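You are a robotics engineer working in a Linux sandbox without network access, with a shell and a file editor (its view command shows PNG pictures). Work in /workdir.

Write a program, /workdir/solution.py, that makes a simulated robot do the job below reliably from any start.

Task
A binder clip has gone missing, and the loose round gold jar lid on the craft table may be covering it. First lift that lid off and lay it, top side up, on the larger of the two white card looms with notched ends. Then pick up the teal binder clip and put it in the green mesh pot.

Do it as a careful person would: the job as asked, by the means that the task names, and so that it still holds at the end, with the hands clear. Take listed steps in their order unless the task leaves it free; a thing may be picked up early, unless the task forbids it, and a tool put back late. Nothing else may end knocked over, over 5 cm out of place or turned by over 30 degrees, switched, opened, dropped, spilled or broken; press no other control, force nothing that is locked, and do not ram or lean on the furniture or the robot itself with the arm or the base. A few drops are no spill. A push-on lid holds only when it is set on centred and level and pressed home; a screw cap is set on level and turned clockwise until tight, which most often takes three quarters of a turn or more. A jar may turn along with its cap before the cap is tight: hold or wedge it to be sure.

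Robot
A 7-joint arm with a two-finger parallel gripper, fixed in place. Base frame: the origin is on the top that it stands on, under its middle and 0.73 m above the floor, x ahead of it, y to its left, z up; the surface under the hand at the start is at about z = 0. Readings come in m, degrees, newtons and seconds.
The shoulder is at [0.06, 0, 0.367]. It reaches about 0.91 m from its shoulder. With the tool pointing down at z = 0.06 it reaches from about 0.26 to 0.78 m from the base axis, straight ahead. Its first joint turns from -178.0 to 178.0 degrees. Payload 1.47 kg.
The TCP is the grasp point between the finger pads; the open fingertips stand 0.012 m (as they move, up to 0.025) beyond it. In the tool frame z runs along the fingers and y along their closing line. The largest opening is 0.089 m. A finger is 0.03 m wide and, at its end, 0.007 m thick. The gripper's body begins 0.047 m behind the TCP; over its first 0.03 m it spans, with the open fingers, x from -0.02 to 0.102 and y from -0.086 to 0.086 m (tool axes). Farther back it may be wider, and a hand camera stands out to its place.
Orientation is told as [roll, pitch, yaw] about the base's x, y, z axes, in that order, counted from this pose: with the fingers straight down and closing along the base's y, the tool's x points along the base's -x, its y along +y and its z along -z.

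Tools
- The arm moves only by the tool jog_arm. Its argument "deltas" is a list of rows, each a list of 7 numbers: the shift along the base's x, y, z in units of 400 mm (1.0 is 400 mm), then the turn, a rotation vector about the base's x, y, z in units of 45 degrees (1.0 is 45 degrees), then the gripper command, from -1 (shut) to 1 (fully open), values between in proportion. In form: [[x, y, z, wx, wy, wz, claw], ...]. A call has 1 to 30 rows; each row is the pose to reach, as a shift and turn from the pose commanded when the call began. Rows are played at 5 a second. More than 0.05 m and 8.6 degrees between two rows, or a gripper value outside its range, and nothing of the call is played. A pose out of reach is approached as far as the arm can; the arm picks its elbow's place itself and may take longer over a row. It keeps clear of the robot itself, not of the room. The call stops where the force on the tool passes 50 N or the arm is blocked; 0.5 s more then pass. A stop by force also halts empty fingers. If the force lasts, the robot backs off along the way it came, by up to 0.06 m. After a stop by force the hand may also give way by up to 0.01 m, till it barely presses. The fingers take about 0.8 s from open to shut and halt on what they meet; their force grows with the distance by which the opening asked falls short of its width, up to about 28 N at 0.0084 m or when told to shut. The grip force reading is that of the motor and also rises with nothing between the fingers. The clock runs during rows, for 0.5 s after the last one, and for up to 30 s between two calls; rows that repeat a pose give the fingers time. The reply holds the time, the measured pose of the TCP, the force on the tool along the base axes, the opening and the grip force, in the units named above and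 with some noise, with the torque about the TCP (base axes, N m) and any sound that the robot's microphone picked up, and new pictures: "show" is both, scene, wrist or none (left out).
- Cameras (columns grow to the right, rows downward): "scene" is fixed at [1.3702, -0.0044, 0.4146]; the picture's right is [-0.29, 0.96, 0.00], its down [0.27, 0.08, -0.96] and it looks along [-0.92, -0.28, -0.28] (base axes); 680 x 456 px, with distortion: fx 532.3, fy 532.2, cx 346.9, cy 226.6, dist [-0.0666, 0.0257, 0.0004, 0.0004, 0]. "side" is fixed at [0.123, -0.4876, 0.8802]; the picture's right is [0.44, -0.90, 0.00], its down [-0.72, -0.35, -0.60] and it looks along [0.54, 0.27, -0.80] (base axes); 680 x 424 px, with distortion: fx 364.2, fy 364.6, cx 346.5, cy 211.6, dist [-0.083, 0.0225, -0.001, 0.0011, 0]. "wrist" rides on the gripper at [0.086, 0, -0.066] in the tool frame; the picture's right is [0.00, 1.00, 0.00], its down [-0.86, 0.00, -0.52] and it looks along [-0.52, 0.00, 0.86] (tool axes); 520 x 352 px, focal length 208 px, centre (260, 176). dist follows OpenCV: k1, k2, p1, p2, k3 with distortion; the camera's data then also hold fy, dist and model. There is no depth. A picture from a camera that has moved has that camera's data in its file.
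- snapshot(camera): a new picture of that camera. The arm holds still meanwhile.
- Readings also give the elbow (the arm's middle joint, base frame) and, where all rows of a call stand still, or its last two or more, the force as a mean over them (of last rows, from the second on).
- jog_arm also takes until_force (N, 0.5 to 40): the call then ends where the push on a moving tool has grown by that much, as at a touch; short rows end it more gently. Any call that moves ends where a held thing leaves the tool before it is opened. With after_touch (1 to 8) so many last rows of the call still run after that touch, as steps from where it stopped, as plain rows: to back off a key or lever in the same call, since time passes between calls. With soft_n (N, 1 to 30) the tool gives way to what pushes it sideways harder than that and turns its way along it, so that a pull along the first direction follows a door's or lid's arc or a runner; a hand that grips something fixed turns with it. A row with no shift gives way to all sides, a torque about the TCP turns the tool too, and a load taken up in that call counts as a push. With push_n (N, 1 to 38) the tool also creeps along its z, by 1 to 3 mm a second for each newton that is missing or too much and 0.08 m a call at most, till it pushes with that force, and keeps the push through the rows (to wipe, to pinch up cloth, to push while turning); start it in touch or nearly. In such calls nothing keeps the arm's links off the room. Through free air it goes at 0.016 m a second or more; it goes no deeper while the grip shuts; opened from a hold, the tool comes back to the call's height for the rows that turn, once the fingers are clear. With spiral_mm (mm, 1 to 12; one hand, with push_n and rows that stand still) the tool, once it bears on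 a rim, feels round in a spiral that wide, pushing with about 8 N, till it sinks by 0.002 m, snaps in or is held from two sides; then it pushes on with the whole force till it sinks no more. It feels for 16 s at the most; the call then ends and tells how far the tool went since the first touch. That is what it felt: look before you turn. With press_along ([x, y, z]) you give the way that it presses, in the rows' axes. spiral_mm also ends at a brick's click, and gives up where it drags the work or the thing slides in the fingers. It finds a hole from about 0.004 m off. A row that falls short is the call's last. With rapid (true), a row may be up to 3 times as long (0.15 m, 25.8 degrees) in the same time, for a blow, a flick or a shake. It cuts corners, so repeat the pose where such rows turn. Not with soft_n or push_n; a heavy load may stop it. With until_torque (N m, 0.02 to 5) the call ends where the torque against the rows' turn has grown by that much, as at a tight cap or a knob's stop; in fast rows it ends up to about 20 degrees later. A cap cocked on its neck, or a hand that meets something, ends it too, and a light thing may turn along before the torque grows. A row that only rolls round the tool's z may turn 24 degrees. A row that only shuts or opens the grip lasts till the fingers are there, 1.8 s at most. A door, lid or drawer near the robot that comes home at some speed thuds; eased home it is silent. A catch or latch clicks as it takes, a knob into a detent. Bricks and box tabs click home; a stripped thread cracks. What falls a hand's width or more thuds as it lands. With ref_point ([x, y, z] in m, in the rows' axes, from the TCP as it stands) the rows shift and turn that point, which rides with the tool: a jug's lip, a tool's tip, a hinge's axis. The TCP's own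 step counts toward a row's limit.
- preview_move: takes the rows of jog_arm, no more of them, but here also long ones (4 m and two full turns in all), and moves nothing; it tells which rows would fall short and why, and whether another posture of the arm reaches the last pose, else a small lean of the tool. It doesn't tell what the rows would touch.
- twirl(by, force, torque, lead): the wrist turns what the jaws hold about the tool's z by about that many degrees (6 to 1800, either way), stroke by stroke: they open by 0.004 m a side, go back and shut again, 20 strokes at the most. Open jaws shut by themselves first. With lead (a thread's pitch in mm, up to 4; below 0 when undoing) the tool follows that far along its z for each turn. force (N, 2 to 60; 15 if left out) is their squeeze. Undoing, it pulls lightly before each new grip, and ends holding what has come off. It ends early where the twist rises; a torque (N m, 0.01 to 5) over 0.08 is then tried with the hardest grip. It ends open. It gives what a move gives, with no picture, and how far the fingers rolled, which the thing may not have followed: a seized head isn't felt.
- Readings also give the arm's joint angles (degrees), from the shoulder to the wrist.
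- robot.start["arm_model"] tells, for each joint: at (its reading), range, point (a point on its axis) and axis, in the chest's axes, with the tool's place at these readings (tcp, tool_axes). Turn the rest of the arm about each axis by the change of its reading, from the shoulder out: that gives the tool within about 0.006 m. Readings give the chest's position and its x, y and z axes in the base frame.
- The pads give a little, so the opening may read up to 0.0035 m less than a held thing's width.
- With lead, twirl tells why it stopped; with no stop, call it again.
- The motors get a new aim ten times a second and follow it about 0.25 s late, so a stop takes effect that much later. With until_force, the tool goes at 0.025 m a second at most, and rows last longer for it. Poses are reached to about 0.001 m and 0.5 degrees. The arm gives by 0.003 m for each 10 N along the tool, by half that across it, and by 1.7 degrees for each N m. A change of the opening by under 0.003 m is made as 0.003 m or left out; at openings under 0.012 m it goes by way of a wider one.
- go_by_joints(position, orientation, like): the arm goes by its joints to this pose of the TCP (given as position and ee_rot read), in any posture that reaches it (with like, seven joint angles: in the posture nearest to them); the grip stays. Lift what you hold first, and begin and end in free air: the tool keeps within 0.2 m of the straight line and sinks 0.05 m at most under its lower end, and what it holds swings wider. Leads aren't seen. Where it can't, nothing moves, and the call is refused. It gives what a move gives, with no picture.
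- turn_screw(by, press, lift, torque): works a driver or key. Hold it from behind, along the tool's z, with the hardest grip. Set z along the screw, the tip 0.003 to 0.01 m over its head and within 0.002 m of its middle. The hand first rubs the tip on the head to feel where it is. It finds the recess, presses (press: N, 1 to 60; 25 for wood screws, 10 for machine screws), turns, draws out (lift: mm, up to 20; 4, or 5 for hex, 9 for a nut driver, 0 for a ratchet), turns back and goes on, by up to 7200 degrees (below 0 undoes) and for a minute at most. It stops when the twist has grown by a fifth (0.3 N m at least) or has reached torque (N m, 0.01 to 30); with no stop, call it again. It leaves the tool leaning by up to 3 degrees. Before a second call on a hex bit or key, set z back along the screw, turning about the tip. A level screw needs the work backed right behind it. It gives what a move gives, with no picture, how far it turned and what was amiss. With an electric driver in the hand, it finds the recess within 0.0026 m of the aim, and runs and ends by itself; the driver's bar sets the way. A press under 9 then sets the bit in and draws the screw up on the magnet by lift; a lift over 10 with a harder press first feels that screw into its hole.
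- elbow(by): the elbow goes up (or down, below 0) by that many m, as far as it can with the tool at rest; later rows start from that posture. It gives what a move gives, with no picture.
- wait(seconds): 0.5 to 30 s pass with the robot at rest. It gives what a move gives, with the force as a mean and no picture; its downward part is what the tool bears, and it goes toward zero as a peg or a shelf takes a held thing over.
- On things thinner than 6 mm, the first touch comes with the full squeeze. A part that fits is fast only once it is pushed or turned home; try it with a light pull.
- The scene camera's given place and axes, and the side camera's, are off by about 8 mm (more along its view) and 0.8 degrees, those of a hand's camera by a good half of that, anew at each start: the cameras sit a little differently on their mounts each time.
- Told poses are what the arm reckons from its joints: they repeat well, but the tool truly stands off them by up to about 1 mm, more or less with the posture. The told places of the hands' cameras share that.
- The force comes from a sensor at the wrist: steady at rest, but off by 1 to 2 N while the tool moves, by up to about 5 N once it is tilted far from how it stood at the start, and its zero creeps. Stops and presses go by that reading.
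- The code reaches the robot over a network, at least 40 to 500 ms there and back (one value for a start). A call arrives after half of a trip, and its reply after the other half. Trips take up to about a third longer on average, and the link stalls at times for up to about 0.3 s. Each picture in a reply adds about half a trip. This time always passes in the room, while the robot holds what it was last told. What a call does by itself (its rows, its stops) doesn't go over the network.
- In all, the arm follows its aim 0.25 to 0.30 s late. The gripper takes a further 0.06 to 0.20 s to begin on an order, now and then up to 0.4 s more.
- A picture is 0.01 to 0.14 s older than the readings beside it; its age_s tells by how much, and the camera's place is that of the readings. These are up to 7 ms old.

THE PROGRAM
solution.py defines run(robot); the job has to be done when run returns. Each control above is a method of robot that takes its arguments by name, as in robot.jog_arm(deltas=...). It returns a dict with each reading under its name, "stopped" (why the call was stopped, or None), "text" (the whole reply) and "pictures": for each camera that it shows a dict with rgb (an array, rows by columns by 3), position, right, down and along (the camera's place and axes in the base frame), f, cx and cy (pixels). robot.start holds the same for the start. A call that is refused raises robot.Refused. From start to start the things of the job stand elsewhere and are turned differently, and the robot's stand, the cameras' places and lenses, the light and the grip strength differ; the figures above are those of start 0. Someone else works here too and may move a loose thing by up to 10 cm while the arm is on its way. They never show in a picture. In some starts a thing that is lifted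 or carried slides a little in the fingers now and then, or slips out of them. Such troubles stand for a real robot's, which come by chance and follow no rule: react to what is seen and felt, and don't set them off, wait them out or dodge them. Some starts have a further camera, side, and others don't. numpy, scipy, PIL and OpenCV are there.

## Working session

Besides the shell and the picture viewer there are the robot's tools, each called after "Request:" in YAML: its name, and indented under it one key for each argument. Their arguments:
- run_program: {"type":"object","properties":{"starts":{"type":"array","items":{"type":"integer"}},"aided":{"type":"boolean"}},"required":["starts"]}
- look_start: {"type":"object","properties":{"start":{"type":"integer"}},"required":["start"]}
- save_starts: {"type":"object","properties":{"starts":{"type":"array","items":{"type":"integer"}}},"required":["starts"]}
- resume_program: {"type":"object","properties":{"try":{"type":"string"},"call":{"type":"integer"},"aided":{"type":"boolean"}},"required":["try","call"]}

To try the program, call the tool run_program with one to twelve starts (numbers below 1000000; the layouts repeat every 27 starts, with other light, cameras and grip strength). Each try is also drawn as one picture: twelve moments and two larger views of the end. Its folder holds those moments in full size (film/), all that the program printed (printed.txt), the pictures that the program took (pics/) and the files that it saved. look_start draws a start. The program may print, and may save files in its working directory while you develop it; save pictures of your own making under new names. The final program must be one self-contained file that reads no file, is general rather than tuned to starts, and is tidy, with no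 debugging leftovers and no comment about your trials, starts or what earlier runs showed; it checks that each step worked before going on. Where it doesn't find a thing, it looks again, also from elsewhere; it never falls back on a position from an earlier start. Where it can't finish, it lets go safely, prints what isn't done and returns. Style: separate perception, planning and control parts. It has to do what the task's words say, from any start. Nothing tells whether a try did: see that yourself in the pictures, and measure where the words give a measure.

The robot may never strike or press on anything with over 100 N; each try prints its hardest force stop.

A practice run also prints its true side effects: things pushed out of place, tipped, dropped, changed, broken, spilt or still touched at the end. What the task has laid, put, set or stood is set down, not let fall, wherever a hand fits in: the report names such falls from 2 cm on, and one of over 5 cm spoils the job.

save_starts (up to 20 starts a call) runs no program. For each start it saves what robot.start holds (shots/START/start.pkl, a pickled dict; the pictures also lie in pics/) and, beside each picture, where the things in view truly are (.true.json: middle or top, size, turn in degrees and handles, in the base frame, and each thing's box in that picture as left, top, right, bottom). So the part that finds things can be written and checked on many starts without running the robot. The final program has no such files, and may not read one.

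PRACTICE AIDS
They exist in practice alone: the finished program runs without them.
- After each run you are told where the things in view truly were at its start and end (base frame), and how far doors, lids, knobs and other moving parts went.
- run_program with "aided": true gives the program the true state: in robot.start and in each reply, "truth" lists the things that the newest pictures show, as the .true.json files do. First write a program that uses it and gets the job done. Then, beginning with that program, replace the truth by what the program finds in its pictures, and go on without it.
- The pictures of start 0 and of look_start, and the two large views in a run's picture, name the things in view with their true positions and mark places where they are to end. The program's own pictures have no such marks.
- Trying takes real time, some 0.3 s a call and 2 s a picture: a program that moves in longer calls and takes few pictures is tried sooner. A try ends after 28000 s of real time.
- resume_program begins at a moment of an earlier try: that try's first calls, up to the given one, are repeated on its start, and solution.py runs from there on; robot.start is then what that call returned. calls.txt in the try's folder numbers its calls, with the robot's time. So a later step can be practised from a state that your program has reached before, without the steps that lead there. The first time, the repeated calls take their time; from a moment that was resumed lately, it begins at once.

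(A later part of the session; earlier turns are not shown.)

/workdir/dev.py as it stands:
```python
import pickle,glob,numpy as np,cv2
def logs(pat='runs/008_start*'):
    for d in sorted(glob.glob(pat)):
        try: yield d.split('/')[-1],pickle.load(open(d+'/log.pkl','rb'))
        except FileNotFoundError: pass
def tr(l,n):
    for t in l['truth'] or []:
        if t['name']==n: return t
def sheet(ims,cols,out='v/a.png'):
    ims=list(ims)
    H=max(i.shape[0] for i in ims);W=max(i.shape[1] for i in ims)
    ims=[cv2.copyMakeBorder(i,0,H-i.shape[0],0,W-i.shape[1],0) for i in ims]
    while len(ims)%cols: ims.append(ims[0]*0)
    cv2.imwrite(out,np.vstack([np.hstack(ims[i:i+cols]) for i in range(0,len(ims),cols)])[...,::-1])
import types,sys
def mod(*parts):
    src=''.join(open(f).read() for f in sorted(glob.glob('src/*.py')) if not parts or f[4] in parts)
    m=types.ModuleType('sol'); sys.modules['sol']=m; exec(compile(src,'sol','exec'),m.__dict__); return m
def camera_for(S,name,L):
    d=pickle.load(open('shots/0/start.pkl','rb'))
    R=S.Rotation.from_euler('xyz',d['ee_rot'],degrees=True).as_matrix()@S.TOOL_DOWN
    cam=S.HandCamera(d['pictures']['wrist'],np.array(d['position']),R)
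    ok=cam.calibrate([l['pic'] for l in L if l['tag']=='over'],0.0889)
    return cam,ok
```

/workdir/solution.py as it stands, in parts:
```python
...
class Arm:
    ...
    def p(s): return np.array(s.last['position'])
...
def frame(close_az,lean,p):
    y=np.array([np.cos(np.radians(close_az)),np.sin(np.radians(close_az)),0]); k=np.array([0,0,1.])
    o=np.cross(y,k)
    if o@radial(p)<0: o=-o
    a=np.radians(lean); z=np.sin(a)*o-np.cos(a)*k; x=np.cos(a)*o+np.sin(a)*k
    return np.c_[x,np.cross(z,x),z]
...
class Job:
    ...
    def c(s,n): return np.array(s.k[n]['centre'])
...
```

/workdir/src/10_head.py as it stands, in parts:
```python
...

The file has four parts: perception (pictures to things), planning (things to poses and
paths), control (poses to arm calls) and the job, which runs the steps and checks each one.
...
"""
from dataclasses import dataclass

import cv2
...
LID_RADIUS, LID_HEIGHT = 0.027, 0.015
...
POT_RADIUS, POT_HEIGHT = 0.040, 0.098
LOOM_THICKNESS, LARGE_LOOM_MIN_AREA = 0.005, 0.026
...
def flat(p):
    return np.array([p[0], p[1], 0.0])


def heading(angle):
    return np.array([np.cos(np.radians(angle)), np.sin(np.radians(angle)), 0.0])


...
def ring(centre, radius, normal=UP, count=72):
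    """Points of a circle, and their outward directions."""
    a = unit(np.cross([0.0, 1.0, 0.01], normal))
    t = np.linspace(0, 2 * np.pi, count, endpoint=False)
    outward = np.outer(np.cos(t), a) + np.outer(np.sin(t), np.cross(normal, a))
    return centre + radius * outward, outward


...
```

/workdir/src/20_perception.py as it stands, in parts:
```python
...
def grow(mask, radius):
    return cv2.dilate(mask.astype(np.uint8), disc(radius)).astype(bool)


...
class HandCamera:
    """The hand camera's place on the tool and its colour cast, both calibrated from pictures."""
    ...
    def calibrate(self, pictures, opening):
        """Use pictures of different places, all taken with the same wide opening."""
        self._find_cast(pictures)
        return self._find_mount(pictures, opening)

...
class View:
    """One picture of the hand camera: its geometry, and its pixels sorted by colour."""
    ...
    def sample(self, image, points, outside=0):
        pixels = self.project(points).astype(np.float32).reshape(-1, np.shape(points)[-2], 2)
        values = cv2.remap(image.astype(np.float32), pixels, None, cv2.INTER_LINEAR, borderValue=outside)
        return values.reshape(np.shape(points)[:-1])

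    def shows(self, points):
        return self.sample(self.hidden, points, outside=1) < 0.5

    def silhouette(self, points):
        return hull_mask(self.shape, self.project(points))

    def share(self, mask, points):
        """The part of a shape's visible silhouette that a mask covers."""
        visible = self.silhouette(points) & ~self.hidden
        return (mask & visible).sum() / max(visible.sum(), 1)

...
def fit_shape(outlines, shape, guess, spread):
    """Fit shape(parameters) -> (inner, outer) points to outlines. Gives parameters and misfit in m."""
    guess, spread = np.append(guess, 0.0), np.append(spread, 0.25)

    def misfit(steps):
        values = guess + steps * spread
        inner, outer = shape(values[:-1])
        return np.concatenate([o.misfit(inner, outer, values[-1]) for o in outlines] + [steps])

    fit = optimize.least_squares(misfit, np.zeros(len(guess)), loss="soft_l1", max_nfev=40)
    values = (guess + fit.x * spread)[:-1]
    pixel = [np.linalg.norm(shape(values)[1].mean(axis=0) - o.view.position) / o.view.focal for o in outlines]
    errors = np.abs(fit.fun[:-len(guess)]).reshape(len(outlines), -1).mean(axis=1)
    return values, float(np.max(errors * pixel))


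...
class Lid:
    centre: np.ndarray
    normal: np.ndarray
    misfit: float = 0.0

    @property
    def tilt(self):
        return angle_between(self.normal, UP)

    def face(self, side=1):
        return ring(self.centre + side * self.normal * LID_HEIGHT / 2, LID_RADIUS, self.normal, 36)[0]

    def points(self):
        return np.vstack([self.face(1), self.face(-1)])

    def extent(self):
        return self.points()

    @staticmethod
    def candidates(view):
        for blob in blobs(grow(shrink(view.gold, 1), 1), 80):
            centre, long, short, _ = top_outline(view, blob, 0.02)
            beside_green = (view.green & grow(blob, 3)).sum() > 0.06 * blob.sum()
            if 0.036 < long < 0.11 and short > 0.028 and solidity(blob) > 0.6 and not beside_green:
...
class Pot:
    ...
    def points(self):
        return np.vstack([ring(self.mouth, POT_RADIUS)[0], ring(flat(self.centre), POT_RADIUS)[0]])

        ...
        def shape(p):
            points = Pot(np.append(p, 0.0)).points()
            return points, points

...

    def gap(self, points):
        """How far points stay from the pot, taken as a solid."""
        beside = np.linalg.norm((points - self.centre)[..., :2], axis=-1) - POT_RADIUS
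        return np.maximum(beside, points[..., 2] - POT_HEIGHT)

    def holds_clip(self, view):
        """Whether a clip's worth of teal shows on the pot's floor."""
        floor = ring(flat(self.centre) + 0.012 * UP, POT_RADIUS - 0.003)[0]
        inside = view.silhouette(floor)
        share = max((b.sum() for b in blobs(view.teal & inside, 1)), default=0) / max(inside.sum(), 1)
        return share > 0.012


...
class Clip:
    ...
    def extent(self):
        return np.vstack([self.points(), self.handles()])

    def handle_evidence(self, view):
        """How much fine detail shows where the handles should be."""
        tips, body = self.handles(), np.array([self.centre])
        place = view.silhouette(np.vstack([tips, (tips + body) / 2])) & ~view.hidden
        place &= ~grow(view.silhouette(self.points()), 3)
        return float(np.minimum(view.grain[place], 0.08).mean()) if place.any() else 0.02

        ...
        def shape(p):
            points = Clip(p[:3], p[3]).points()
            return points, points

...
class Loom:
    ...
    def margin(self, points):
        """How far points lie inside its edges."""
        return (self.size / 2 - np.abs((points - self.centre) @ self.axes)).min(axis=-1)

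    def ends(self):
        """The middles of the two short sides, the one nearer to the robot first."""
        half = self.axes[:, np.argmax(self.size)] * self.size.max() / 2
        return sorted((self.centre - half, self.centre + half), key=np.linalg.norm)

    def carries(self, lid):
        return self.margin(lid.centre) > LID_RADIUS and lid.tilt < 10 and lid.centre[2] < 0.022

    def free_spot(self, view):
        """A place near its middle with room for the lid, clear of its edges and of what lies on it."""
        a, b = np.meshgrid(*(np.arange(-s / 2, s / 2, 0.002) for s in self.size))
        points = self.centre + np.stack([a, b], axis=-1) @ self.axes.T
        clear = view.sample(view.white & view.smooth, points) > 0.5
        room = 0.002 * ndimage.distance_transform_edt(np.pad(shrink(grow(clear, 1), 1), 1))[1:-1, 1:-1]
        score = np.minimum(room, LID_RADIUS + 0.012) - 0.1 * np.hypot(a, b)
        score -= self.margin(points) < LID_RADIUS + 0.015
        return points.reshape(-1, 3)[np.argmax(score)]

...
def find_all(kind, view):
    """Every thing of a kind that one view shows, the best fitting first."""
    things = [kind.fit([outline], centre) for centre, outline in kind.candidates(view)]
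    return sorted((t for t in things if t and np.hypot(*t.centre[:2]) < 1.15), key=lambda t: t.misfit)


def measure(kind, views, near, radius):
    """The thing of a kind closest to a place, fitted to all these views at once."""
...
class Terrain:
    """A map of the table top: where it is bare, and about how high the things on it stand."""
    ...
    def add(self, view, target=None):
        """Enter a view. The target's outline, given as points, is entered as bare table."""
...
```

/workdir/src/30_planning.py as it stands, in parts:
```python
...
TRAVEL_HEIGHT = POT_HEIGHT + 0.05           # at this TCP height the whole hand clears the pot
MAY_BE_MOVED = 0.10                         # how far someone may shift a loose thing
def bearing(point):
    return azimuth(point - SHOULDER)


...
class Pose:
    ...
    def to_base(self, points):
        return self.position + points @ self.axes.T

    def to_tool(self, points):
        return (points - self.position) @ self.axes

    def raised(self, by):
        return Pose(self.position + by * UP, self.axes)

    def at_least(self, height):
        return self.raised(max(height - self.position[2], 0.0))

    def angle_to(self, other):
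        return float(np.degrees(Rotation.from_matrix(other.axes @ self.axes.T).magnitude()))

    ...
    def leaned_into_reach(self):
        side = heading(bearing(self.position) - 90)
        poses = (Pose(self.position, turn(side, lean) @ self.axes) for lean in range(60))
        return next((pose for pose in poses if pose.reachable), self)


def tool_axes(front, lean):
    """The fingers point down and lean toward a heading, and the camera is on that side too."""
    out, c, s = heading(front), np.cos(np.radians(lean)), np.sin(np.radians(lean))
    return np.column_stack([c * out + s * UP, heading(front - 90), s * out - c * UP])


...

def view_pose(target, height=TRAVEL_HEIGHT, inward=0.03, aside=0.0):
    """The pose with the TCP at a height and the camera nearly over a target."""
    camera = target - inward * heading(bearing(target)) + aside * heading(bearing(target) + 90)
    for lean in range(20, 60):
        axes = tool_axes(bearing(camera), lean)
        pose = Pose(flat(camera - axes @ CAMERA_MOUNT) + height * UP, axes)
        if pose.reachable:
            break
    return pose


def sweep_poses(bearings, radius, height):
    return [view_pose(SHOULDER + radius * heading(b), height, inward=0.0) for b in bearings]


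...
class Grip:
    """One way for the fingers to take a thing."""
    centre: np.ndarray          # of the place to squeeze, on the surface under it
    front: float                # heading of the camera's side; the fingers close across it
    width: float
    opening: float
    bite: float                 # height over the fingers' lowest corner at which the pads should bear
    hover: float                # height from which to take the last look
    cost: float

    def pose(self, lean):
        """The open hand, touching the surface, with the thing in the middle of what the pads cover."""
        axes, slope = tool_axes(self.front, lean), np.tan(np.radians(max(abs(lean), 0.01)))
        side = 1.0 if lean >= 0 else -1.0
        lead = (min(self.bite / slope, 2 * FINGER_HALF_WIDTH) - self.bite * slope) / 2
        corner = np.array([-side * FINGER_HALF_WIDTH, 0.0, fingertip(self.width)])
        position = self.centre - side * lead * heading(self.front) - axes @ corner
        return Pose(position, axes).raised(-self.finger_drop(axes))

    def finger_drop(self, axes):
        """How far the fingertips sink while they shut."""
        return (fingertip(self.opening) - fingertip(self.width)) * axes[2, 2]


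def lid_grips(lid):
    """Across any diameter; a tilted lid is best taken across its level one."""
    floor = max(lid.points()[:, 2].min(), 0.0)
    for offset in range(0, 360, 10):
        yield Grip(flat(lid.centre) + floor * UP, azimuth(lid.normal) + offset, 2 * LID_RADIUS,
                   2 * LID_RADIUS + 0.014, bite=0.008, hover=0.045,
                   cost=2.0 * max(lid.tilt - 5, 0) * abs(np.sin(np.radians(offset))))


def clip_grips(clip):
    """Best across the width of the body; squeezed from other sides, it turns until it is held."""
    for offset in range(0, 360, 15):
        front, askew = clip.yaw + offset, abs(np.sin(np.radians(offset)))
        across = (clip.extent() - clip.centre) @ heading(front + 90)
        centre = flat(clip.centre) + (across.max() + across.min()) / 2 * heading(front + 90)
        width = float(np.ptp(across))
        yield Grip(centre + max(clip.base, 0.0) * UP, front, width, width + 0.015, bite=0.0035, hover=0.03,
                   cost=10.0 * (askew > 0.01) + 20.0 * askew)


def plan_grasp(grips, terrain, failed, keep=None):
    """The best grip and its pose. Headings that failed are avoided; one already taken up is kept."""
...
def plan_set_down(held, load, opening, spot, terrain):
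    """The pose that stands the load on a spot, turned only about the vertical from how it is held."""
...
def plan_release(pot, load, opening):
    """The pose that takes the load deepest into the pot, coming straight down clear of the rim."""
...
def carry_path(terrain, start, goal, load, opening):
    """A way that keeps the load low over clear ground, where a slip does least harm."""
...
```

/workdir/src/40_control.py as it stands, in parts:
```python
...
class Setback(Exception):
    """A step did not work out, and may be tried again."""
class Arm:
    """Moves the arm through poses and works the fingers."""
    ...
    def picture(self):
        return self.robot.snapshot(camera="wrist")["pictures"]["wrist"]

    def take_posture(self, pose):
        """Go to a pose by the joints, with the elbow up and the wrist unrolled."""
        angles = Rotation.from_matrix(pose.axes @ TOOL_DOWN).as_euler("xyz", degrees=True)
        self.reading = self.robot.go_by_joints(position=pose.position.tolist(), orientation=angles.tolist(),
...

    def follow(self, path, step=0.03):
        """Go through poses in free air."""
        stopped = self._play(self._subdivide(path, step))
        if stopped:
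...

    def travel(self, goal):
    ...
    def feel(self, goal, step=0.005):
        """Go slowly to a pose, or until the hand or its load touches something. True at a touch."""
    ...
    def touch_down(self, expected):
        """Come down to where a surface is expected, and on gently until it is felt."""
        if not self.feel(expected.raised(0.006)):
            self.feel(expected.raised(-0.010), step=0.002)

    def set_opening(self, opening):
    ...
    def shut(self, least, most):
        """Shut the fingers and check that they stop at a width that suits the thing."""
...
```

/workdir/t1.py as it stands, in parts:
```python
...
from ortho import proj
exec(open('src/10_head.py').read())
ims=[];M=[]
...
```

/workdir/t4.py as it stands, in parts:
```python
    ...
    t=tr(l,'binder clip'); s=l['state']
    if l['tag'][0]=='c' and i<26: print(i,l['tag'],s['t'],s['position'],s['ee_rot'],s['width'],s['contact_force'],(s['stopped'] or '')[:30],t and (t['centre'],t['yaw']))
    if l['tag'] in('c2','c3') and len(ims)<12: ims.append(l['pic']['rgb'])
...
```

```bash
cd /workdir; cat > src/50_job.py <<'E'


# ======================================================================================
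# The job
# ======================================================================================

class GiveUp(Exception):
    """The job cannot be finished."""


class Job:
    ATTEMPTS = 7
    SWEEPS = (((20, -20, -60, -100), 0.58, 0.34),
              ((-105, -80, -55, -30, -5, 20, 45), 0.72, 0.24),
              ((50, 15, -20, -55, -90), 0.42, 0.24))

    def __init__(self, robot):
        self.arm = Arm(robot)
        self.camera = HandCamera(robot.start["pictures"]["wrist"], self.arm.pose.position, self.arm.pose.axes)
        self.terrain = Terrain()
        self.overview = []
        self.last_seen = {}         # where each kind of thing was last seen or held
        self.loom = None
        self.grasp = None           # the pose in which the held thing was picked up
        self.failed = []            # (place, heading) of grips that did not work
        self.clip_was_lifted = False
        self.to_do = ["the lid is not on the large loom", "the binder clip is not in the pot"]

    # ---- Looking ----

    def look(self, pose=None):
        if pose:
            self.arm.travel(pose)
        view = View(self.arm.picture(), self.camera, self.arm.width)
        if not self.arm.holding:
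            self.terrain.add(view)
        return view

    def survey(self):
        """Look over the table, calibrate the camera on the way, and find the pot."""
        self.arm.take_posture(sweep_poses(*self.SWEEPS[0])[0])
        pictures = []
        for sweep in self.SWEEPS:
            for pose in sweep_poses(*sweep):
                self.arm.travel(pose)
                pictures.append(self.arm.picture())
            if self.camera.calibrate(pictures, self.arm.width):
                break
        self.overview = [View(picture, self.camera, self.arm.width) for picture in pictures]
        for view in self.overview:
            self.terrain.add(view)
        self.find_pot()

    def search(self, hint):
        """Lists of views, from around the likeliest place outward to the whole table."""
        if hint is None:
            yield self.overview
        else:
            yield [self.look(view_pose(hint, aside=0.04))]
            yield [self.look(view_pose(hint, height=0.24))]
            for angle in range(0, 360, 90):
                yield [self.look(view_pose(hint + 0.09 * heading(bearing(hint) + angle), inward=0.0))]
        for sweep in self.SWEEPS:
            yield [self.look(pose) for pose in sweep_poses(*sweep)]

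    def find(self, kind):
        """Find a thing and measure it from close by. Gives the thing and the views that it fits."""
        hint, inspected = self.last_seen.get(kind), []
        for views in self.search(hint):
            things = [(thing, view) for view in views for thing in find_all(kind, view)]
            things.sort(key=lambda found: -found[0].likeness(found[1]) if hint is None
                        else np.linalg.norm(found[0].centre - hint))
            for thing, view in things:
                if sum(np.linalg.norm(flat(thing.centre - place)) < 0.03 for place in inspected) < 2:
                    inspected.append(thing.centre)
                    found = self.inspect(kind, thing.centre, view if len(views) == 1 else None)
                    if found:
                        self.last_seen[kind] = found[0].centre
                        return found
        raise GiveUp(f"the {kind.__name__.lower()} was not found")

    def inspect(self, kind, place, first_view):
        """Look at a place from several sides, until two close views agree on the thing."""
        views = [first_view] if first_view and np.linalg.norm(first_view.position - place) < 0.27 else []
        for inward, aside in ((0.03, -0.04), (0.03, 0.04), (0.08, 0.0), (-0.03, 0.0)):
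            view = self.look(view_pose(place, inward=inward, aside=aside))
            for other in (v for v in views if np.linalg.norm(v.position - view.position) > 0.04):
                thing = measure(kind, [other, view], place, 0.04)
                if thing and max(thing.likeness(other), thing.likeness(view)) > 0.5:
                    return thing, [other, view]
            views.append(view)
        return None

    def find_pot(self):
        self.terrain.pot, views = self.find(Pot)
        return self.terrain.pot

    def find_loom(self):
        """The large loom, with a view of the whole of it."""
        if self.loom:
            found = self.measure_card(self.loom, MAY_BE_MOVED + 0.03)
            if found:
                self.loom = found[0]
                return found
        for views in self.search(None):
            cards = sorted((card for view in views for card in Loom.cards(view)), key=lambda card: -card.area)
            inspected = []
            for card in cards:
                if card.is_large and all(other.margin(card.centre) < 0 for other in inspected):
                    inspected.append(card)
                    found = self.is_notched(card) and self.measure_card(card, 0.04)
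                    if found:
                        self.loom = found[0]
                        return found
        raise GiveUp("the large card loom was not found")

    def is_notched(self, card):
        for end in card.ends():
            view = self.look(view_pose(end, inward=0.02))
            if any(c.notches > 0.033 and card.margin(c.centre) > 0 for c in Loom.cards(view)):
                return True
        return False

    def measure_card(self, card, radius):
        for height, inward in ((0.22, 0.04), (0.30, 0.06)):
            view = self.look(view_pose(card.centre, height=height, inward=inward))
            for seen in sorted(Loom.cards(view), key=lambda c: np.linalg.norm(c.centre - card.centre)):
                same_size = np.abs(np.sort(seen.size) - np.sort(card.size)).max() < 0.02
                if same_size and np.linalg.norm(seen.centre - card.centre) < radius:
                    return seen, view
        return None

    def lid_is_on_loom(self):
        lid, _ = self.find(Lid)
        return self.find_loom()[0].carries(lid)

    def clip_is_in_pot(self):
        pot = self.find_pot()
        return any(pot.holds_clip(self.look(view_pose(pot.centre, inward=0.0, aside=aside)))
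                   for aside in (0.0, 0.02))

    # ---- Handling ----

    def pick(self, thing, views, grips, least, most):
        """Grasp a thing and lift it a little. Gives its outline in the tool frame."""
        arm, kind = self.arm, type(thing)
        failed = [front for place, front in self.failed if np.linalg.norm(place - thing.centre) < 0.015]
        aimed = None
        for _ in range(4):
            self.terrain.add(views[-1], target=thing.extent())
            grip, pose = plan_grasp(grips(thing), self.terrain, failed, keep=aimed)
            if grip is None:
                raise Setback(f"the {kind.__name__.lower()} lies where the hand cannot get at it")
            if aimed and np.linalg.norm(pose.position - aimed.position) < 0.008 and pose.angle_to(aimed) < 10:
                break
            aimed = pose
            arm.travel(pose.at_least(TRAVEL_HEIGHT))
            arm.set_opening(grip.opening)
            if arm.feel(pose.raised(grip.hover)):
                self.failed.append((thing.centre, grip.front))
                raise Setback("the hand met something on its way down")
            views = views[:2] + [self.look()]
            thing = measure(kind, views, thing.centre, 0.015)
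            if thing is None or thing.likeness(views[-1]) < 0.4:
                raise Setback(f"the {kind.__name__.lower()} is no longer where it was")
        else:
            raise Setback("the views do not agree on a grasp")

        self.failed.append((thing.centre, grip.front))
        arm.follow([pose.raised(grip.hover)])
        if arm.touch_down(pose) > 0.009:
            raise Setback("the fingers came down on something")
        self.grasp = arm.pose.raised(grip.finger_drop(pose.axes) + grip.slack)
        arm.follow([self.grasp])
        arm.shut(least, most)
        load = self.grasp.to_tool(thing.extent())
        arm.follow([self.grasp.raised(0.02)], step=0.01)
        self.failed.pop()
        return load

    def carry(self, kind, goal, load):
        try:
            self.arm.follow(carry_path(self.terrain, self.arm.pose, goal, load, self.arm.width), step=0.02)
        finally:
            self.last_seen[kind] = flat(self.arm.pose.to_base(load).mean(axis=0))

    def let_go(self):
        """Put back whatever is held, and raise the empty hand clear of everything."""
        arm = self.arm
        if arm.holding:
            with suppress(Setback):
                if np.linalg.norm(flat(arm.pose.position - self.grasp.position)) > 0.01:
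                    arm.travel(self.grasp.raised(0.02))
                arm.touch_down(self.grasp)
        if arm.opening == 0.0:
            arm.set_opening(arm.width + 0.012)
        with suppress(Setback):
            arm.follow([arm.pose.at_least(TRAVEL_HEIGHT).leaned_into_reach()])

    # ---- The two steps ----

    def lay_lid_on_loom(self):
        arm = self.arm
        lid, views = self.find(Lid)
        loom, view = self.find_loom()
        spot = loom.free_spot(view, lid)
        load = self.pick(lid, views, lid_grips, 2 * LID_RADIUS - 0.008, 2 * LID_RADIUS + 0.005)
        opening = arm.width + 0.014
        goal = plan_set_down(arm.pose, load, opening, spot, self.terrain)
        if goal is None:
            raise Setback("the hand cannot get at the loom")
        self.carry(Lid, goal.raised(0.015), load)
        self.last_seen.setdefault(Clip, lid.centre)
        if arm.touch_down(goal) > 0.012:
            raise Setback("the lid came down on something")
        arm.set_opening(opening)
        if not self.lid_is_on_loom():
            raise Setback("the lid does not lie flat on the loom")

    def put_clip_in_pot(self):
        arm = self.arm
        if self.clip_was_lifted and self.clip_is_in_pot():
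            return
        load = self.pick(*self.find(Clip), clip_grips, 0.0015, 0.038)
        self.clip_was_lifted = True
        if not Clip.shows_at(self.look(), arm.pose.to_base(load)):
            raise Setback("the clip is not seen between the fingers")
        self.carry(Clip, view_pose(self.terrain.pot.centre, aside=0.04), load)
        opening = arm.width + 0.006
        self.lower_into_pot(load, opening)
        arm.set_opening(opening)
        if not self.clip_is_in_pot():
            raise Setback("the clip is not seen in the pot")

    def lower_into_pot(self, load, opening):
        arm = self.arm
        for _ in range(4):
            pot = self.find_pot()
            goal = plan_release(pot, load, opening)
            if goal is None:
                raise Setback("the pot is out of reach")
            seen = measure(Pot, [self.look(goal.at_least(TRAVEL_HEIGHT - 0.01))], pot.centre, 0.05)
            if seen is None or np.linalg.norm(seen.centre - pot.centre) > 0.005:
                continue
            if not arm.feel(goal, step=0.004):
                return
            if arm.pose.position[2] < goal.position[2] + 0.012:
                arm.follow([arm.pose.raised(0.005)])
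                return
        raise Setback("the hand does not get into the pot")

    def persist(self, step):
        """Try a step until its own checks pass."""
        for _ in range(self.ATTEMPTS):
            try:
                return step()
            except Setback as setback:
                print(f"Trying again: {setback}.")
                self.let_go()
        raise GiveUp("too many attempts have failed")

    def do(self):
        self.persist(self.survey)
        self.persist(self.lay_lid_on_loom)
        lid_step = self.to_do.pop(0)
        self.persist(self.put_clip_in_pot)
        self.to_do = [lid_step]
        self.persist(lambda: self.lid_is_on_loom() or self.lay_lid_on_loom())
        self.to_do = []


def run(robot):
    job = Job(robot)
    try:
        job.do()
        print("Done: the lid lies on the large loom and the binder clip is in the pot.")
    except (GiveUp, robot.Refused) as reason:
        print(f"Not done, because {reason}: {' and '.join(job.to_do)}.")
    with suppress(robot.Refused):
        job.let_go()
E
python - <<'E'
def sub(f,a,b):
    s=open(f).read(); assert a in s,(f,a); open(f,'w').write(s.replace(a,b))
sub('src/10_head.py','from dataclasses import dataclass\n','from contextlib import suppress\nfrom dataclasses import dataclass\n')
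P='src/20_perception.py'
sub(P,"""    def extent(self):
        return self.points()
""","""    def extent(self):
        return self.points()

    def likeness(self, view):
        \"\"\"Near 1 for a lid: it is gold all over, and its top is smooth.\"\"\"
        inner = self.centre + 0.7 * (self.face() - self.centre)
        return min(view.share(view.gold, self.points()), view.share(view.smooth, inner) + 0.3)
""")
sub(P,"""    def gap(self, points):""","""    def likeness(self, view):
        \"\"\"Near 1 for a pot: there is green all round its rim.\"\"\"
        rim = ring(self.mouth, POT_RADIUS - 0.001)[0]
        shown = view.shows(rim)
        return float((view.sample(grow(view.green, 3), rim) * shown).sum() / max(shown.sum(), 0.6 * len(rim)))

    def gap(self, points):""")
sub(P,"""    def handle_evidence(self, view):""","""    def likeness(self, view):
        \"\"\"Near 1 for a clip: teal fills its body and ends at its edges.\"\"\"
        body = view.silhouette(self.points())
        around = grow(body, 6) & ~view.hidden
        return (view.teal & body).sum() / max(((view.teal | body) & around).sum(), 1)

    @staticmethod
    def shows_at(view, points):
        return (view.teal & grow(view.silhouette(points), 12)).sum() > 40

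    def handle_evidence(self, view):""")
sub(P,"""    def free_spot(self, view):""","""    def free_spot(self, view, lid):""")
sub(P,"""        clear = view.sample(view.white & view.smooth, points) > 0.5
""","""        clear = view.sample(view.white & view.smooth | grow(view.silhouette(lid.points()), 6), points) > 0.5
""")
sub(P,"""    @property
    def axes(self):
        return np.column_stack([heading(self.yaw)""","""    @property
    def is_large(self):
        return LARGE_LOOM_MIN_AREA < self.area < 3 * LARGE_LOOM_MIN_AREA and self.size.min() > 0.12

    @property
    def axes(self):
        return np.column_stack([heading(self.yaw)""")
sub(P,"""    guess, spread = np.append(guess, 0.0), np.append(spread, 0.25)

    def misfit(steps):
        values = guess + steps * spread
        inner, outer = shape(values[:-1])
        return np.concatenate([o.misfit(inner, outer, values[-1]) for o in outlines] + [steps])

    fit = optimize.least_squares(misfit, np.zeros(len(guess)), loss="soft_l1", max_nfev=40)
    values = (guess + fit.x * spread)[:-1]
    pixel = [np.linalg.norm(shape(values)[1].mean(axis=0) - o.view.position) / o.view.focal for o in outlines]
    errors = np.abs(fit.fun[:-len(guess)]).reshape(len(outlines), -1).mean(axis=1)
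    return values, float(np.max(errors * pixel))
""","""    middle = shape(np.array(guess))[1].mean(axis=0)
    pixel = np.array([np.linalg.norm(middle - o.view.position) / o.view.focal for o in outlines])
    noise = np.maximum(pixel, 0.0009)
    guess, spread = np.append(guess, 0.0), np.append(spread, 0.25)

    def misfit(steps):
        values = guess + steps * spread
        inner, outer = shape(values[:-1])
        edges = np.array([o.misfit(inner, outer, values[-1]) for o in outlines])
        return np.append(edges * (pixel / noise)[:, None], steps)

    fit = optimize.least_squares(misfit, np.zeros(len(guess)), loss="soft_l1", max_nfev=40)
    errors = np.abs(fit.fun[:-len(guess)]).reshape(len(outlines), -1).mean(axis=1)
    return (guess + fit.x * spread)[:-1], float(np.max(errors * noise))
""")
Q='src/30_planning.py'
sub(Q,"def view_pose(target, height=TRAVEL_HEIGHT, inward=0.03, aside=0.0):","def view_pose(target, height=TRAVEL_HEIGHT, inward=0.03, aside=0.0, least_lean=20):")
sub(Q,"    for lean in range(20, 60):\n        axes = tool_axes(bearing(camera)","    for lean in range(least_lean, 60):\n        axes = tool_axes(bearing(camera)")
sub(Q,"height, inward=0.0) for b in bearings]","height, inward=0.0, least_lean=28) for b in bearings]")
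sub(Q,"""    hover: float                # height from which to take the last look
""","""    slack: float                # room left under the shut fingers
    hover: float                # height from which to take the last look
""")
sub(Q,"bite=0.008, hover=0.045,","bite=0.008, slack=0.002, hover=0.045,")
sub(Q,"""width + 0.015, bite=0.0035, hover=0.03,
                   cost=""","""width + 0.015,
                   bite=0.0035, slack=0.0007, hover=0.03, cost=""")
C='src/40_control.py'
sub(C,'''        """Come down to where a surface is expected, and on gently until it is felt."""
        if not self.feel(expected.raised(0.006)):
            self.feel(expected.raised(-0.010), step=0.002)
''','''        """Come down gently until a surface is felt. Gives how much higher than expected that was."""
        if self.pose.position[2] > expected.position[2] + 0.008:
            self.feel(expected.raised(0.007))
        for _ in range(2):
            self.feel(expected.raised(-0.010), step=0.002)
            excess = self.pose.position[2] - expected.position[2]
            if excess < 0.004:
                break
        return excess
''')
E
cat > hook.py <<'E'


# ---- dev hook ----
import pickle as _pk, traceback as _tb, time as _time
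_run=run
class _Rec:
    def __init__(s,r): s.r=r; s.start=r.start; s.Refused=r.Refused; s.log=[]; s.last=r.start; s.notes=[]
    def __getattr__(s,n):
        def f(**kw):
            import sys
            res=getattr(s.r,n)(**kw)
            fr=sys._getframe(1); st=[]
            while fr and len(st)<8: st.append(fr.f_code.co_name); fr=fr.f_back
            st=[x for x in st if x not in('_jog','_play','picture','persist','do','run','<genexpr>','<listcomp>','<module>')][::-1]
            e=dict(call=n,tag='/'.join(st),truth=res.get('truth'))
            if n=='snapshot': e.update(cam=kw['camera'],pic=res['pictures'][kw['camera']])
            else: s.last=res; e.update(rows=len(kw.get('deltas',[])))
            e['state']={k:v for k,v in s.last.items() if k not in('pictures','truth','text','arm_model')}
            s.log.append(e); return res
        return f
def run(robot):
    rec=_Rec(robot); g=globals()
    def spy(name):
        fn=g[name]
        def w(*a,**k):
            t=_time.process_time(); r=fn(*a,**k)
            rec.log.append(dict(call='fn',tag=name,res=repr(r)[:600],cpu=_time.process_time()-t,path=[p.position for p in r] if name=='carry_path' else None,kind=a[0].kind.copy() if name=='carry_path' else None)); return r
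        g[name]=w
    for n in ('measure','plan_grasp','plan_set_down','plan_release','carry_path'): spy(n)
    np.set_printoptions(precision=4,suppress=True)
    try: _run(rec)
    finally: _pk.dump(rec.log,open('log.pkl','wb'))
E
cat > build.sh <<'E'
#!/bin/sh
if [ "$1" = dev ]; then cat src/*.py $2 hook.py > solution.py; else cat src/*.py > solution.py; fi
python -c "import ast;ast.parse(open('solution.py').read())"; wc -l solution.py
E
chmod +x build.sh; ./build.sh dev; python t2.py
```

```text
1291 solution.py
008_start0 True [  3.1   3.8 -10.2] [-2. -3.]
 lid [-0.1 -2.1 -1.3] tilt 17 az -97 m 0.1 lid [-0.3 -2.3 -1.1] tilt 18 az -99 m 0.3 lid [-0.3 -2.5 -2. ] tilt 18 az -104 m 0.4
 clip [  0.8 -12.   -9.5] yaw 3 m 0.6 clip [-1.3 -9.3  0.2] yaw 1 m 0.3 clip [-1.1 -9.8  2.2] yaw 1 m 0.9
 pot [ 1.2 -2.1] m 0.2 False pot [ 1.7 -2.1] m 0.1 False pot [ 2.  -1.9] m 0.2 True
008_start1 True [ 0.8 -2.   1.4] [-5. -3.]
 lid [ 1.3 -0.7 -4.4] tilt 17 az -98 m 0.1 lid [ 0.7 -0.4 -2.5] tilt 20 az -101 m 0.4 lid [ 0.5 -0.5 -3.2] tilt 19 az -110 m 0.6
 clip [  0.4 -12.1  -9.7] yaw 1 m 0.6 clip [-1.3 -6.8 -2.3] yaw -3 m 0.2 clip [-1.2 -9.5  2.6] yaw -1 m 0.8
 pot [ 1.7 -1. ] m 0.5 False
008_start2 True [-3.8 -1.1  7.9] [  4. -12.]
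 lid [ 0.8  0.2 -1.7] tilt 17 az -96 m 0.1 lid [ 0.7  0.1 -1.7] tilt 19 az -99 m 0.2 lid [ 0.7 -0.  -1.9] tilt 19 az -101 m 0.2
 clip [  1.5 -10.1  -7.4] yaw 3 m 0.7 clip [-0.7 -6.4  1. ] yaw -0 m 0.2 clip [-0.5 -7.4  4.5] yaw 2 m 0.9
 pot [1.8 0.8] m 0.1 False pot [1.9 0.7] m 0.3 False pot [-0.8  1. ] m 0.3 True
008_start4 True [ 0.7  1.6 10.2] [-5. -3.]
 lid [-1.7 -1.3 -2.8] tilt 14 az -97 m 0.1 lid [-2.1 -1.6 -1.9] tilt 18 az -97 m 0.2 lid [-2.1 -1.5 -2.3] tilt 17 az -102 m 0.5
 clip [ -1.5 -11.5  -9.2] yaw 2 m 0.6 clip [-3.2 -7.4 -1.6] yaw 0 m 0.2 clip [-3.2 -9.4  1.7] yaw 1 m 0.8
 pot [-0.2 -1.5] m 0.1 False pot [ 0.  -1.3] m 0.3 False pot [ 0.  -1.3] m 0.1 True
008_start5 True [4.8 1.6 0.5] [ 1. -7.]
 lid [-0.7 -0.8 -1.9] tilt 15 az -105 m 0.1 lid [-0.8 -1.3 -1.4] tilt 20 az -104 m 0.2 lid [-1.1 -1.3 -3.2] tilt 17 az -112 m 0.6
 clip [ -1.1 -11.   -9.4] yaw 2 m 0.5 clip [-2.8 -7.1 -0.9] yaw 1 m 0.2 clip [-2.7 -9.   2.3] yaw 1 m 0.7
 pot [-5.9 -1.5] m 0.3 False pot [ 0.1 -1.5] m 0.2 False pot [ 0.5 -1.9] m 0.2 True
008_start6 True [ 1.1 -0.8 -2.3] [  6. -11.]
 lid [-0.5 -1.9 -2.8] tilt 16 az -98 m 0.1 lid [-0.6 -1.6 -2.4] tilt 16 az -97 m 0.2 lid [-0.7 -1.7 -2.6] tilt 17 az -102 m 0.3
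 clip [ -0.5 -11.3  -6.5] yaw 3 m 0.6 clip [-1.7 -8.2 -0. ] yaw 0 m 0.3 clip [-1.8 -9.2  3.6] yaw 2 m 0.7
 pot [ 0.6 -1.4] m 0.1 False pot [ 1.2 -0.8] m 0.4 False pot [ 0.9 -1.4] m 0.1 True
```

Request:
run_program:
  starts: [1,2]
  aided: true

```text
start 1: the program ran to its end; ended at 78 s after 51 calls; force stops 0; side effects: none; picture: runs/010_start1/film.png
truly, at the start (base frame, m): lid middle [0.532, -0.561, 0.015], turned -1.0 degrees; large card loom middle [0.45, -0.441, 0.003], turned 0.0 degrees; binder clip middle [0.534, -0.563, 0.005], turned -8.0 degrees; hook pot middle [0.684, -0.047, 0.049], turned -66.0 degrees; red-and-blue-yarn braiding disc middle [0.213, -0.45, 0.021], turned 0.0 degrees; yarn strand middle [0.254, -0.477, 0.017]; maroon and purple yarn hank middle [0.205, -0.434, 0.015], turned 0.0 degrees; scarlet-red yarn hank middle [0.256, -0.477, 0.008]; yarn ball middle [0.358, -0.307, 0.032]; plum-purple yarn hank middle [0.175, -0.471, 0.009], turned 0.0 degrees; yarn ball middle [0.175, -0.271, 0.031]; sparkly teal yarn hank middle [0.225, -0.506, 0.004]; yarn strand middle [0.154, -0.449, 0.004]; long silver tinsel hank middle [0.189, -0.499, 0.005], turned 0.0 degrees; yarn end middle [0.303, -0.317, 0.003]; yarn strand middle [0.188, -0.516, 0.006]
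truly, at the end (base frame, m): lid middle [0.532, -0.561, 0.015], turned -1.0 degrees; large card loom middle [0.45, -0.441, 0.003], turned 0.0 degrees; binder clip middle [0.534, -0.563, 0.005], turned -8.0 degrees; hook pot middle [0.736, -0.086, 0.049], turned -65.0 degrees; beige-yarn braiding disc middle [-0.019, -0.383, 0.029], turned 0.0 degrees; dusty pink yarn hank middle [0.036, -0.364, 0.011]; yarn strand middle [0.028, -0.407, 0.01]; oatmeal yarn hank middle [0.004, -0.404, 0.013], turned 0.0 degrees; sandy beige yarn hank middle [-0.035, -0.366, 0.013], turned 0.0 degrees; flecked grey yarn hank middle [-0.03, -0.41, 0.013], turned 0.0 degrees; rust-red yarn hank middle [0.0, -0.455, 0.009]; yarn ball middle [0.175, -0.271, 0.031]; mustard-yellow yarn hank middle [-0.049, -0.43, 0.007], turned 0.0 degrees; yarn strand middle [0.154, -0.449, 0.004]; short silver tinsel hank middle [0.147, -0.475, 0.005], turned 0.0 degrees; maroon and purple yarn hank middle [0.205, -0.434, 0.015], turned 0.0 degrees
Not done, because the pot was not found: the lid is not on the large loom and the binder clip is not in the pot.

start 2: the program ran to its end; ended at 248 s after 161 calls; force stops 0; side effects: none; picture: runs/010_start2/film.png
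truly, at the start (base frame, m): lid middle [0.582, -0.561, 0.015], turned -1.0 degrees; large card loom middle [0.5, -0.441, 0.003], turned 0.0 degrees; binder clip middle [0.584, -0.563, 0.005], turned -8.0 degrees; hook pot middle [0.676, -0.016, 0.049], turned -102.0 degrees; yarn ball middle [0.408, -0.307, 0.032]; yarn ball middle [0.528, -0.253, 0.024]; yarn ball middle [0.225, -0.271, 0.031]; yarn end middle [0.353, -0.317, 0.003]
truly, at the end (base frame, m): lid middle [0.462, -0.43, 0.013], turned 50.0 degrees; large card loom middle [0.501, -0.442, 0.003], turned 0.0 degrees; binder clip middle [0.639, -0.093, 0.009], turned 78.0 degrees; hook pot middle [0.658, -0.096, 0.049], turned -103.0 degrees; yarn ball middle [0.408, -0.307, 0.032]; yarn end middle [0.392, -0.352, 0.003]; yarn end middle [0.353, -0.317, 0.003]; yarn ball middle [0.528, -0.253, 0.024]; yarn strand middle [0.551, -0.348, 0.002]; yarn strand middle [0.304, -0.477, 0.017]; violet-purple yarn hank middle [0.601, -0.375, 0.014], turned 0.0 degrees; scarlet-red yarn hank middle [0.306, -0.477, 0.008]; red-and-blue-yarn braiding disc middle [0.263, -0.45, 0.021], turned 0.0 degrees; maroon and purple yarn hank middle [0.255, -0.434, 0.015], turned 0.0 degrees; yarn strand middle [0.597, -0.297, 0.002]; lilac-purple yarn hank middle [0.633, -0.391, 0.013], turned 4.0 degrees
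truly, parts that move: binder clip arm turns from 0 (shut) to 34 (open) degrees: -0 at the start, -0 to -0 on the way, -0 at the end
Trying again: the lid does not lie flat on the loom.
Done: the lid lies on the large loom and the binder clip is in the pot.
```

```bash
cd /workdir; cat > lv.py <<'E'
import sys,re
from dev import *
# lv.py run [from to] [pics i,j,..]
name,L=next(logs('runs/'+sys.argv[1]))
a,b=(int(sys.argv[2]),int(sys.argv[3])) if len(sys.argv)>3 else (0,9999)
K={}
for i,l in enumerate(L):
    ch=''
    for t in l.get('truth') or []:
        if t['name'] in('lid','binder clip','hook pot','large card loom'):
            o=K.get(t['name'])
            if o is None or np.abs(np.subtract(o['centre'],t['centre'])).max()>0.0025 or abs(o['tilt']-t['tilt'])>3: ch+=' *%s %s y%.0f t%.0f'%(t['name'].split()[-1],t['centre'],t['yaw'],t['tilt']); K[t['name']]=t
    if not a<=i<=b: continue
    if l['call']=='fn':
        r=re.sub(r'\s+',' ',l['res']); r=re.sub(r'axes=array\(.*?\)\)|array|np.float64','',r); r=re.sub(r'(\d\.\d{4})\d+',r'\1',r)
        print(i,'  fn',l['tag'],'%.1fs'%l['cpu'],r[:150] if l['tag']!='carry_path' else '')
    elif l['call']=='snapshot': print(i,'  PIC',l['tag'],ch)
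    else:
        s=l['state']; print(i,'%.0f'%s['t'],'/'.join(l['tag'].split('/')[-2:]),l['rows'],[round(x*1000) for x in s['position']],[round(x) for x in s['ee_rot']],'w%.1f'%(s['width']*1000),'F%.0f'%np.linalg.norm(s['contact_force']),(s['stopped'] or '')[:25],ch)
E
cat > pv.py <<'E'
import sys
from dev import *
name,L=next(logs('runs/'+sys.argv[1])); ims=[]
for i in map(int,sys.argv[3:]):
    im=L[i]['pic']['rgb'].copy(); cv2.putText(im,str(i),(5,20),0,0.7,(255,255,0),2); ims.append(im)
sheet(ims,int(sys.argv[2]))
E
python lv.py 010_start1 | head -40
```

```text
0 3 survey/take_posture 0 [562, 184, 340] [0, 28, -160] w88.8 F0   *lid [0.532, -0.561, 0.015] y-1 t17 *loom [0.45, -0.441, 0.003] y0 t0 *clip [0.534, -0.563, 0.005] y-8 t0 *pot [0.684, -0.047, 0.049] y-66 t0
1 4 travel/follow 1 [563, 182, 341] [0, 28, -160] w88.8 F0  
2   PIC _run_code/survey 
3 8 travel/follow 13 [563, -183, 340] [0, 28, 160] w88.8 F0  
4   PIC _run_code/survey 
5 11 travel/follow 13 [328, -463, 340] [0, 28, 120] w88.8 F0  
6   PIC _run_code/survey 
7 14 travel/follow 13 [-33, -527, 341] [0, 28, 80] w88.8 F0  
8   PIC _run_code/survey 
9 21 travel/follow 30 [591, -48, 340] [0, 28, 175] w88.8 F0  
10 24 travel/follow 8 [563, 183, 340] [0, 28, -160] w88.8 F1  
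11   PIC survey/find_pot/find/search/look 
12 27 travel/follow 13 [562, -184, 339] [0, 28, 160] w88.8 F0  
13   PIC survey/find_pot/find/search/look 
14 30 travel/follow 13 [328, -462, 340] [0, 28, 120] w88.8 F0  
15   PIC survey/find_pot/find/search/look 
16 34 travel/follow 13 [-33, -528, 340] [0, 28, 80] w88.8 F0  
17   PIC survey/find_pot/find/search/look 
18 36 travel/follow 6 [-115, -652, 239] [0, 28, 75] w88.8 F0  
19   PIC survey/find_pot/find/search/look 
20 39 travel/follow 10 [177, -665, 241] [0, 28, 100] w88.8 F0  
21   PIC survey/find_pot/find/search/look 
22 42 travel/follow 10 [447, -553, 240] [0, 28, 125] w88.8 F0  
23   PIC survey/find_pot/find/search/look 
24 44 travel/follow 10 [645, -338, 240] [0, 28, 150] w88.8 F0  
25   PIC survey/find_pot/find/search/look 
26 47 travel/follow 10 [732, -58, 240] [0, 28, 175] w88.8 F0  
27   PIC survey/find_pot/find/search/look 
28 50 travel/follow 10 [695, 231, 240] [0, 28, -160] w88.8 F0  
29   PIC survey/find_pot/find/search/look 
30 53 travel/follow 10 [538, 476, 240] [0, 28, -135] w88.8 F1  
31   PIC survey/find_pot/find/search/look 
32 58 travel/follow 20 [617, -78, 148] [0, 20, 172] w88.8 F0   *pot [0.736, -0.086, 0.049] y-65 t0
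33   PIC survey/find_pot/find/inspect/look 
34 59 travel/follow 3 [624, -7, 148] [0, 20, 179] w88.8 F0  
35   PIC survey/find_pot/find/inspect/look 
36   fn measure 0.0s None
37 61 travel/follow 3 [571, -40, 148] [0, 20, 175] w88.8 F1  
38   PIC survey/find_pot/find/inspect/look 
39   fn measure 0.0s None
```

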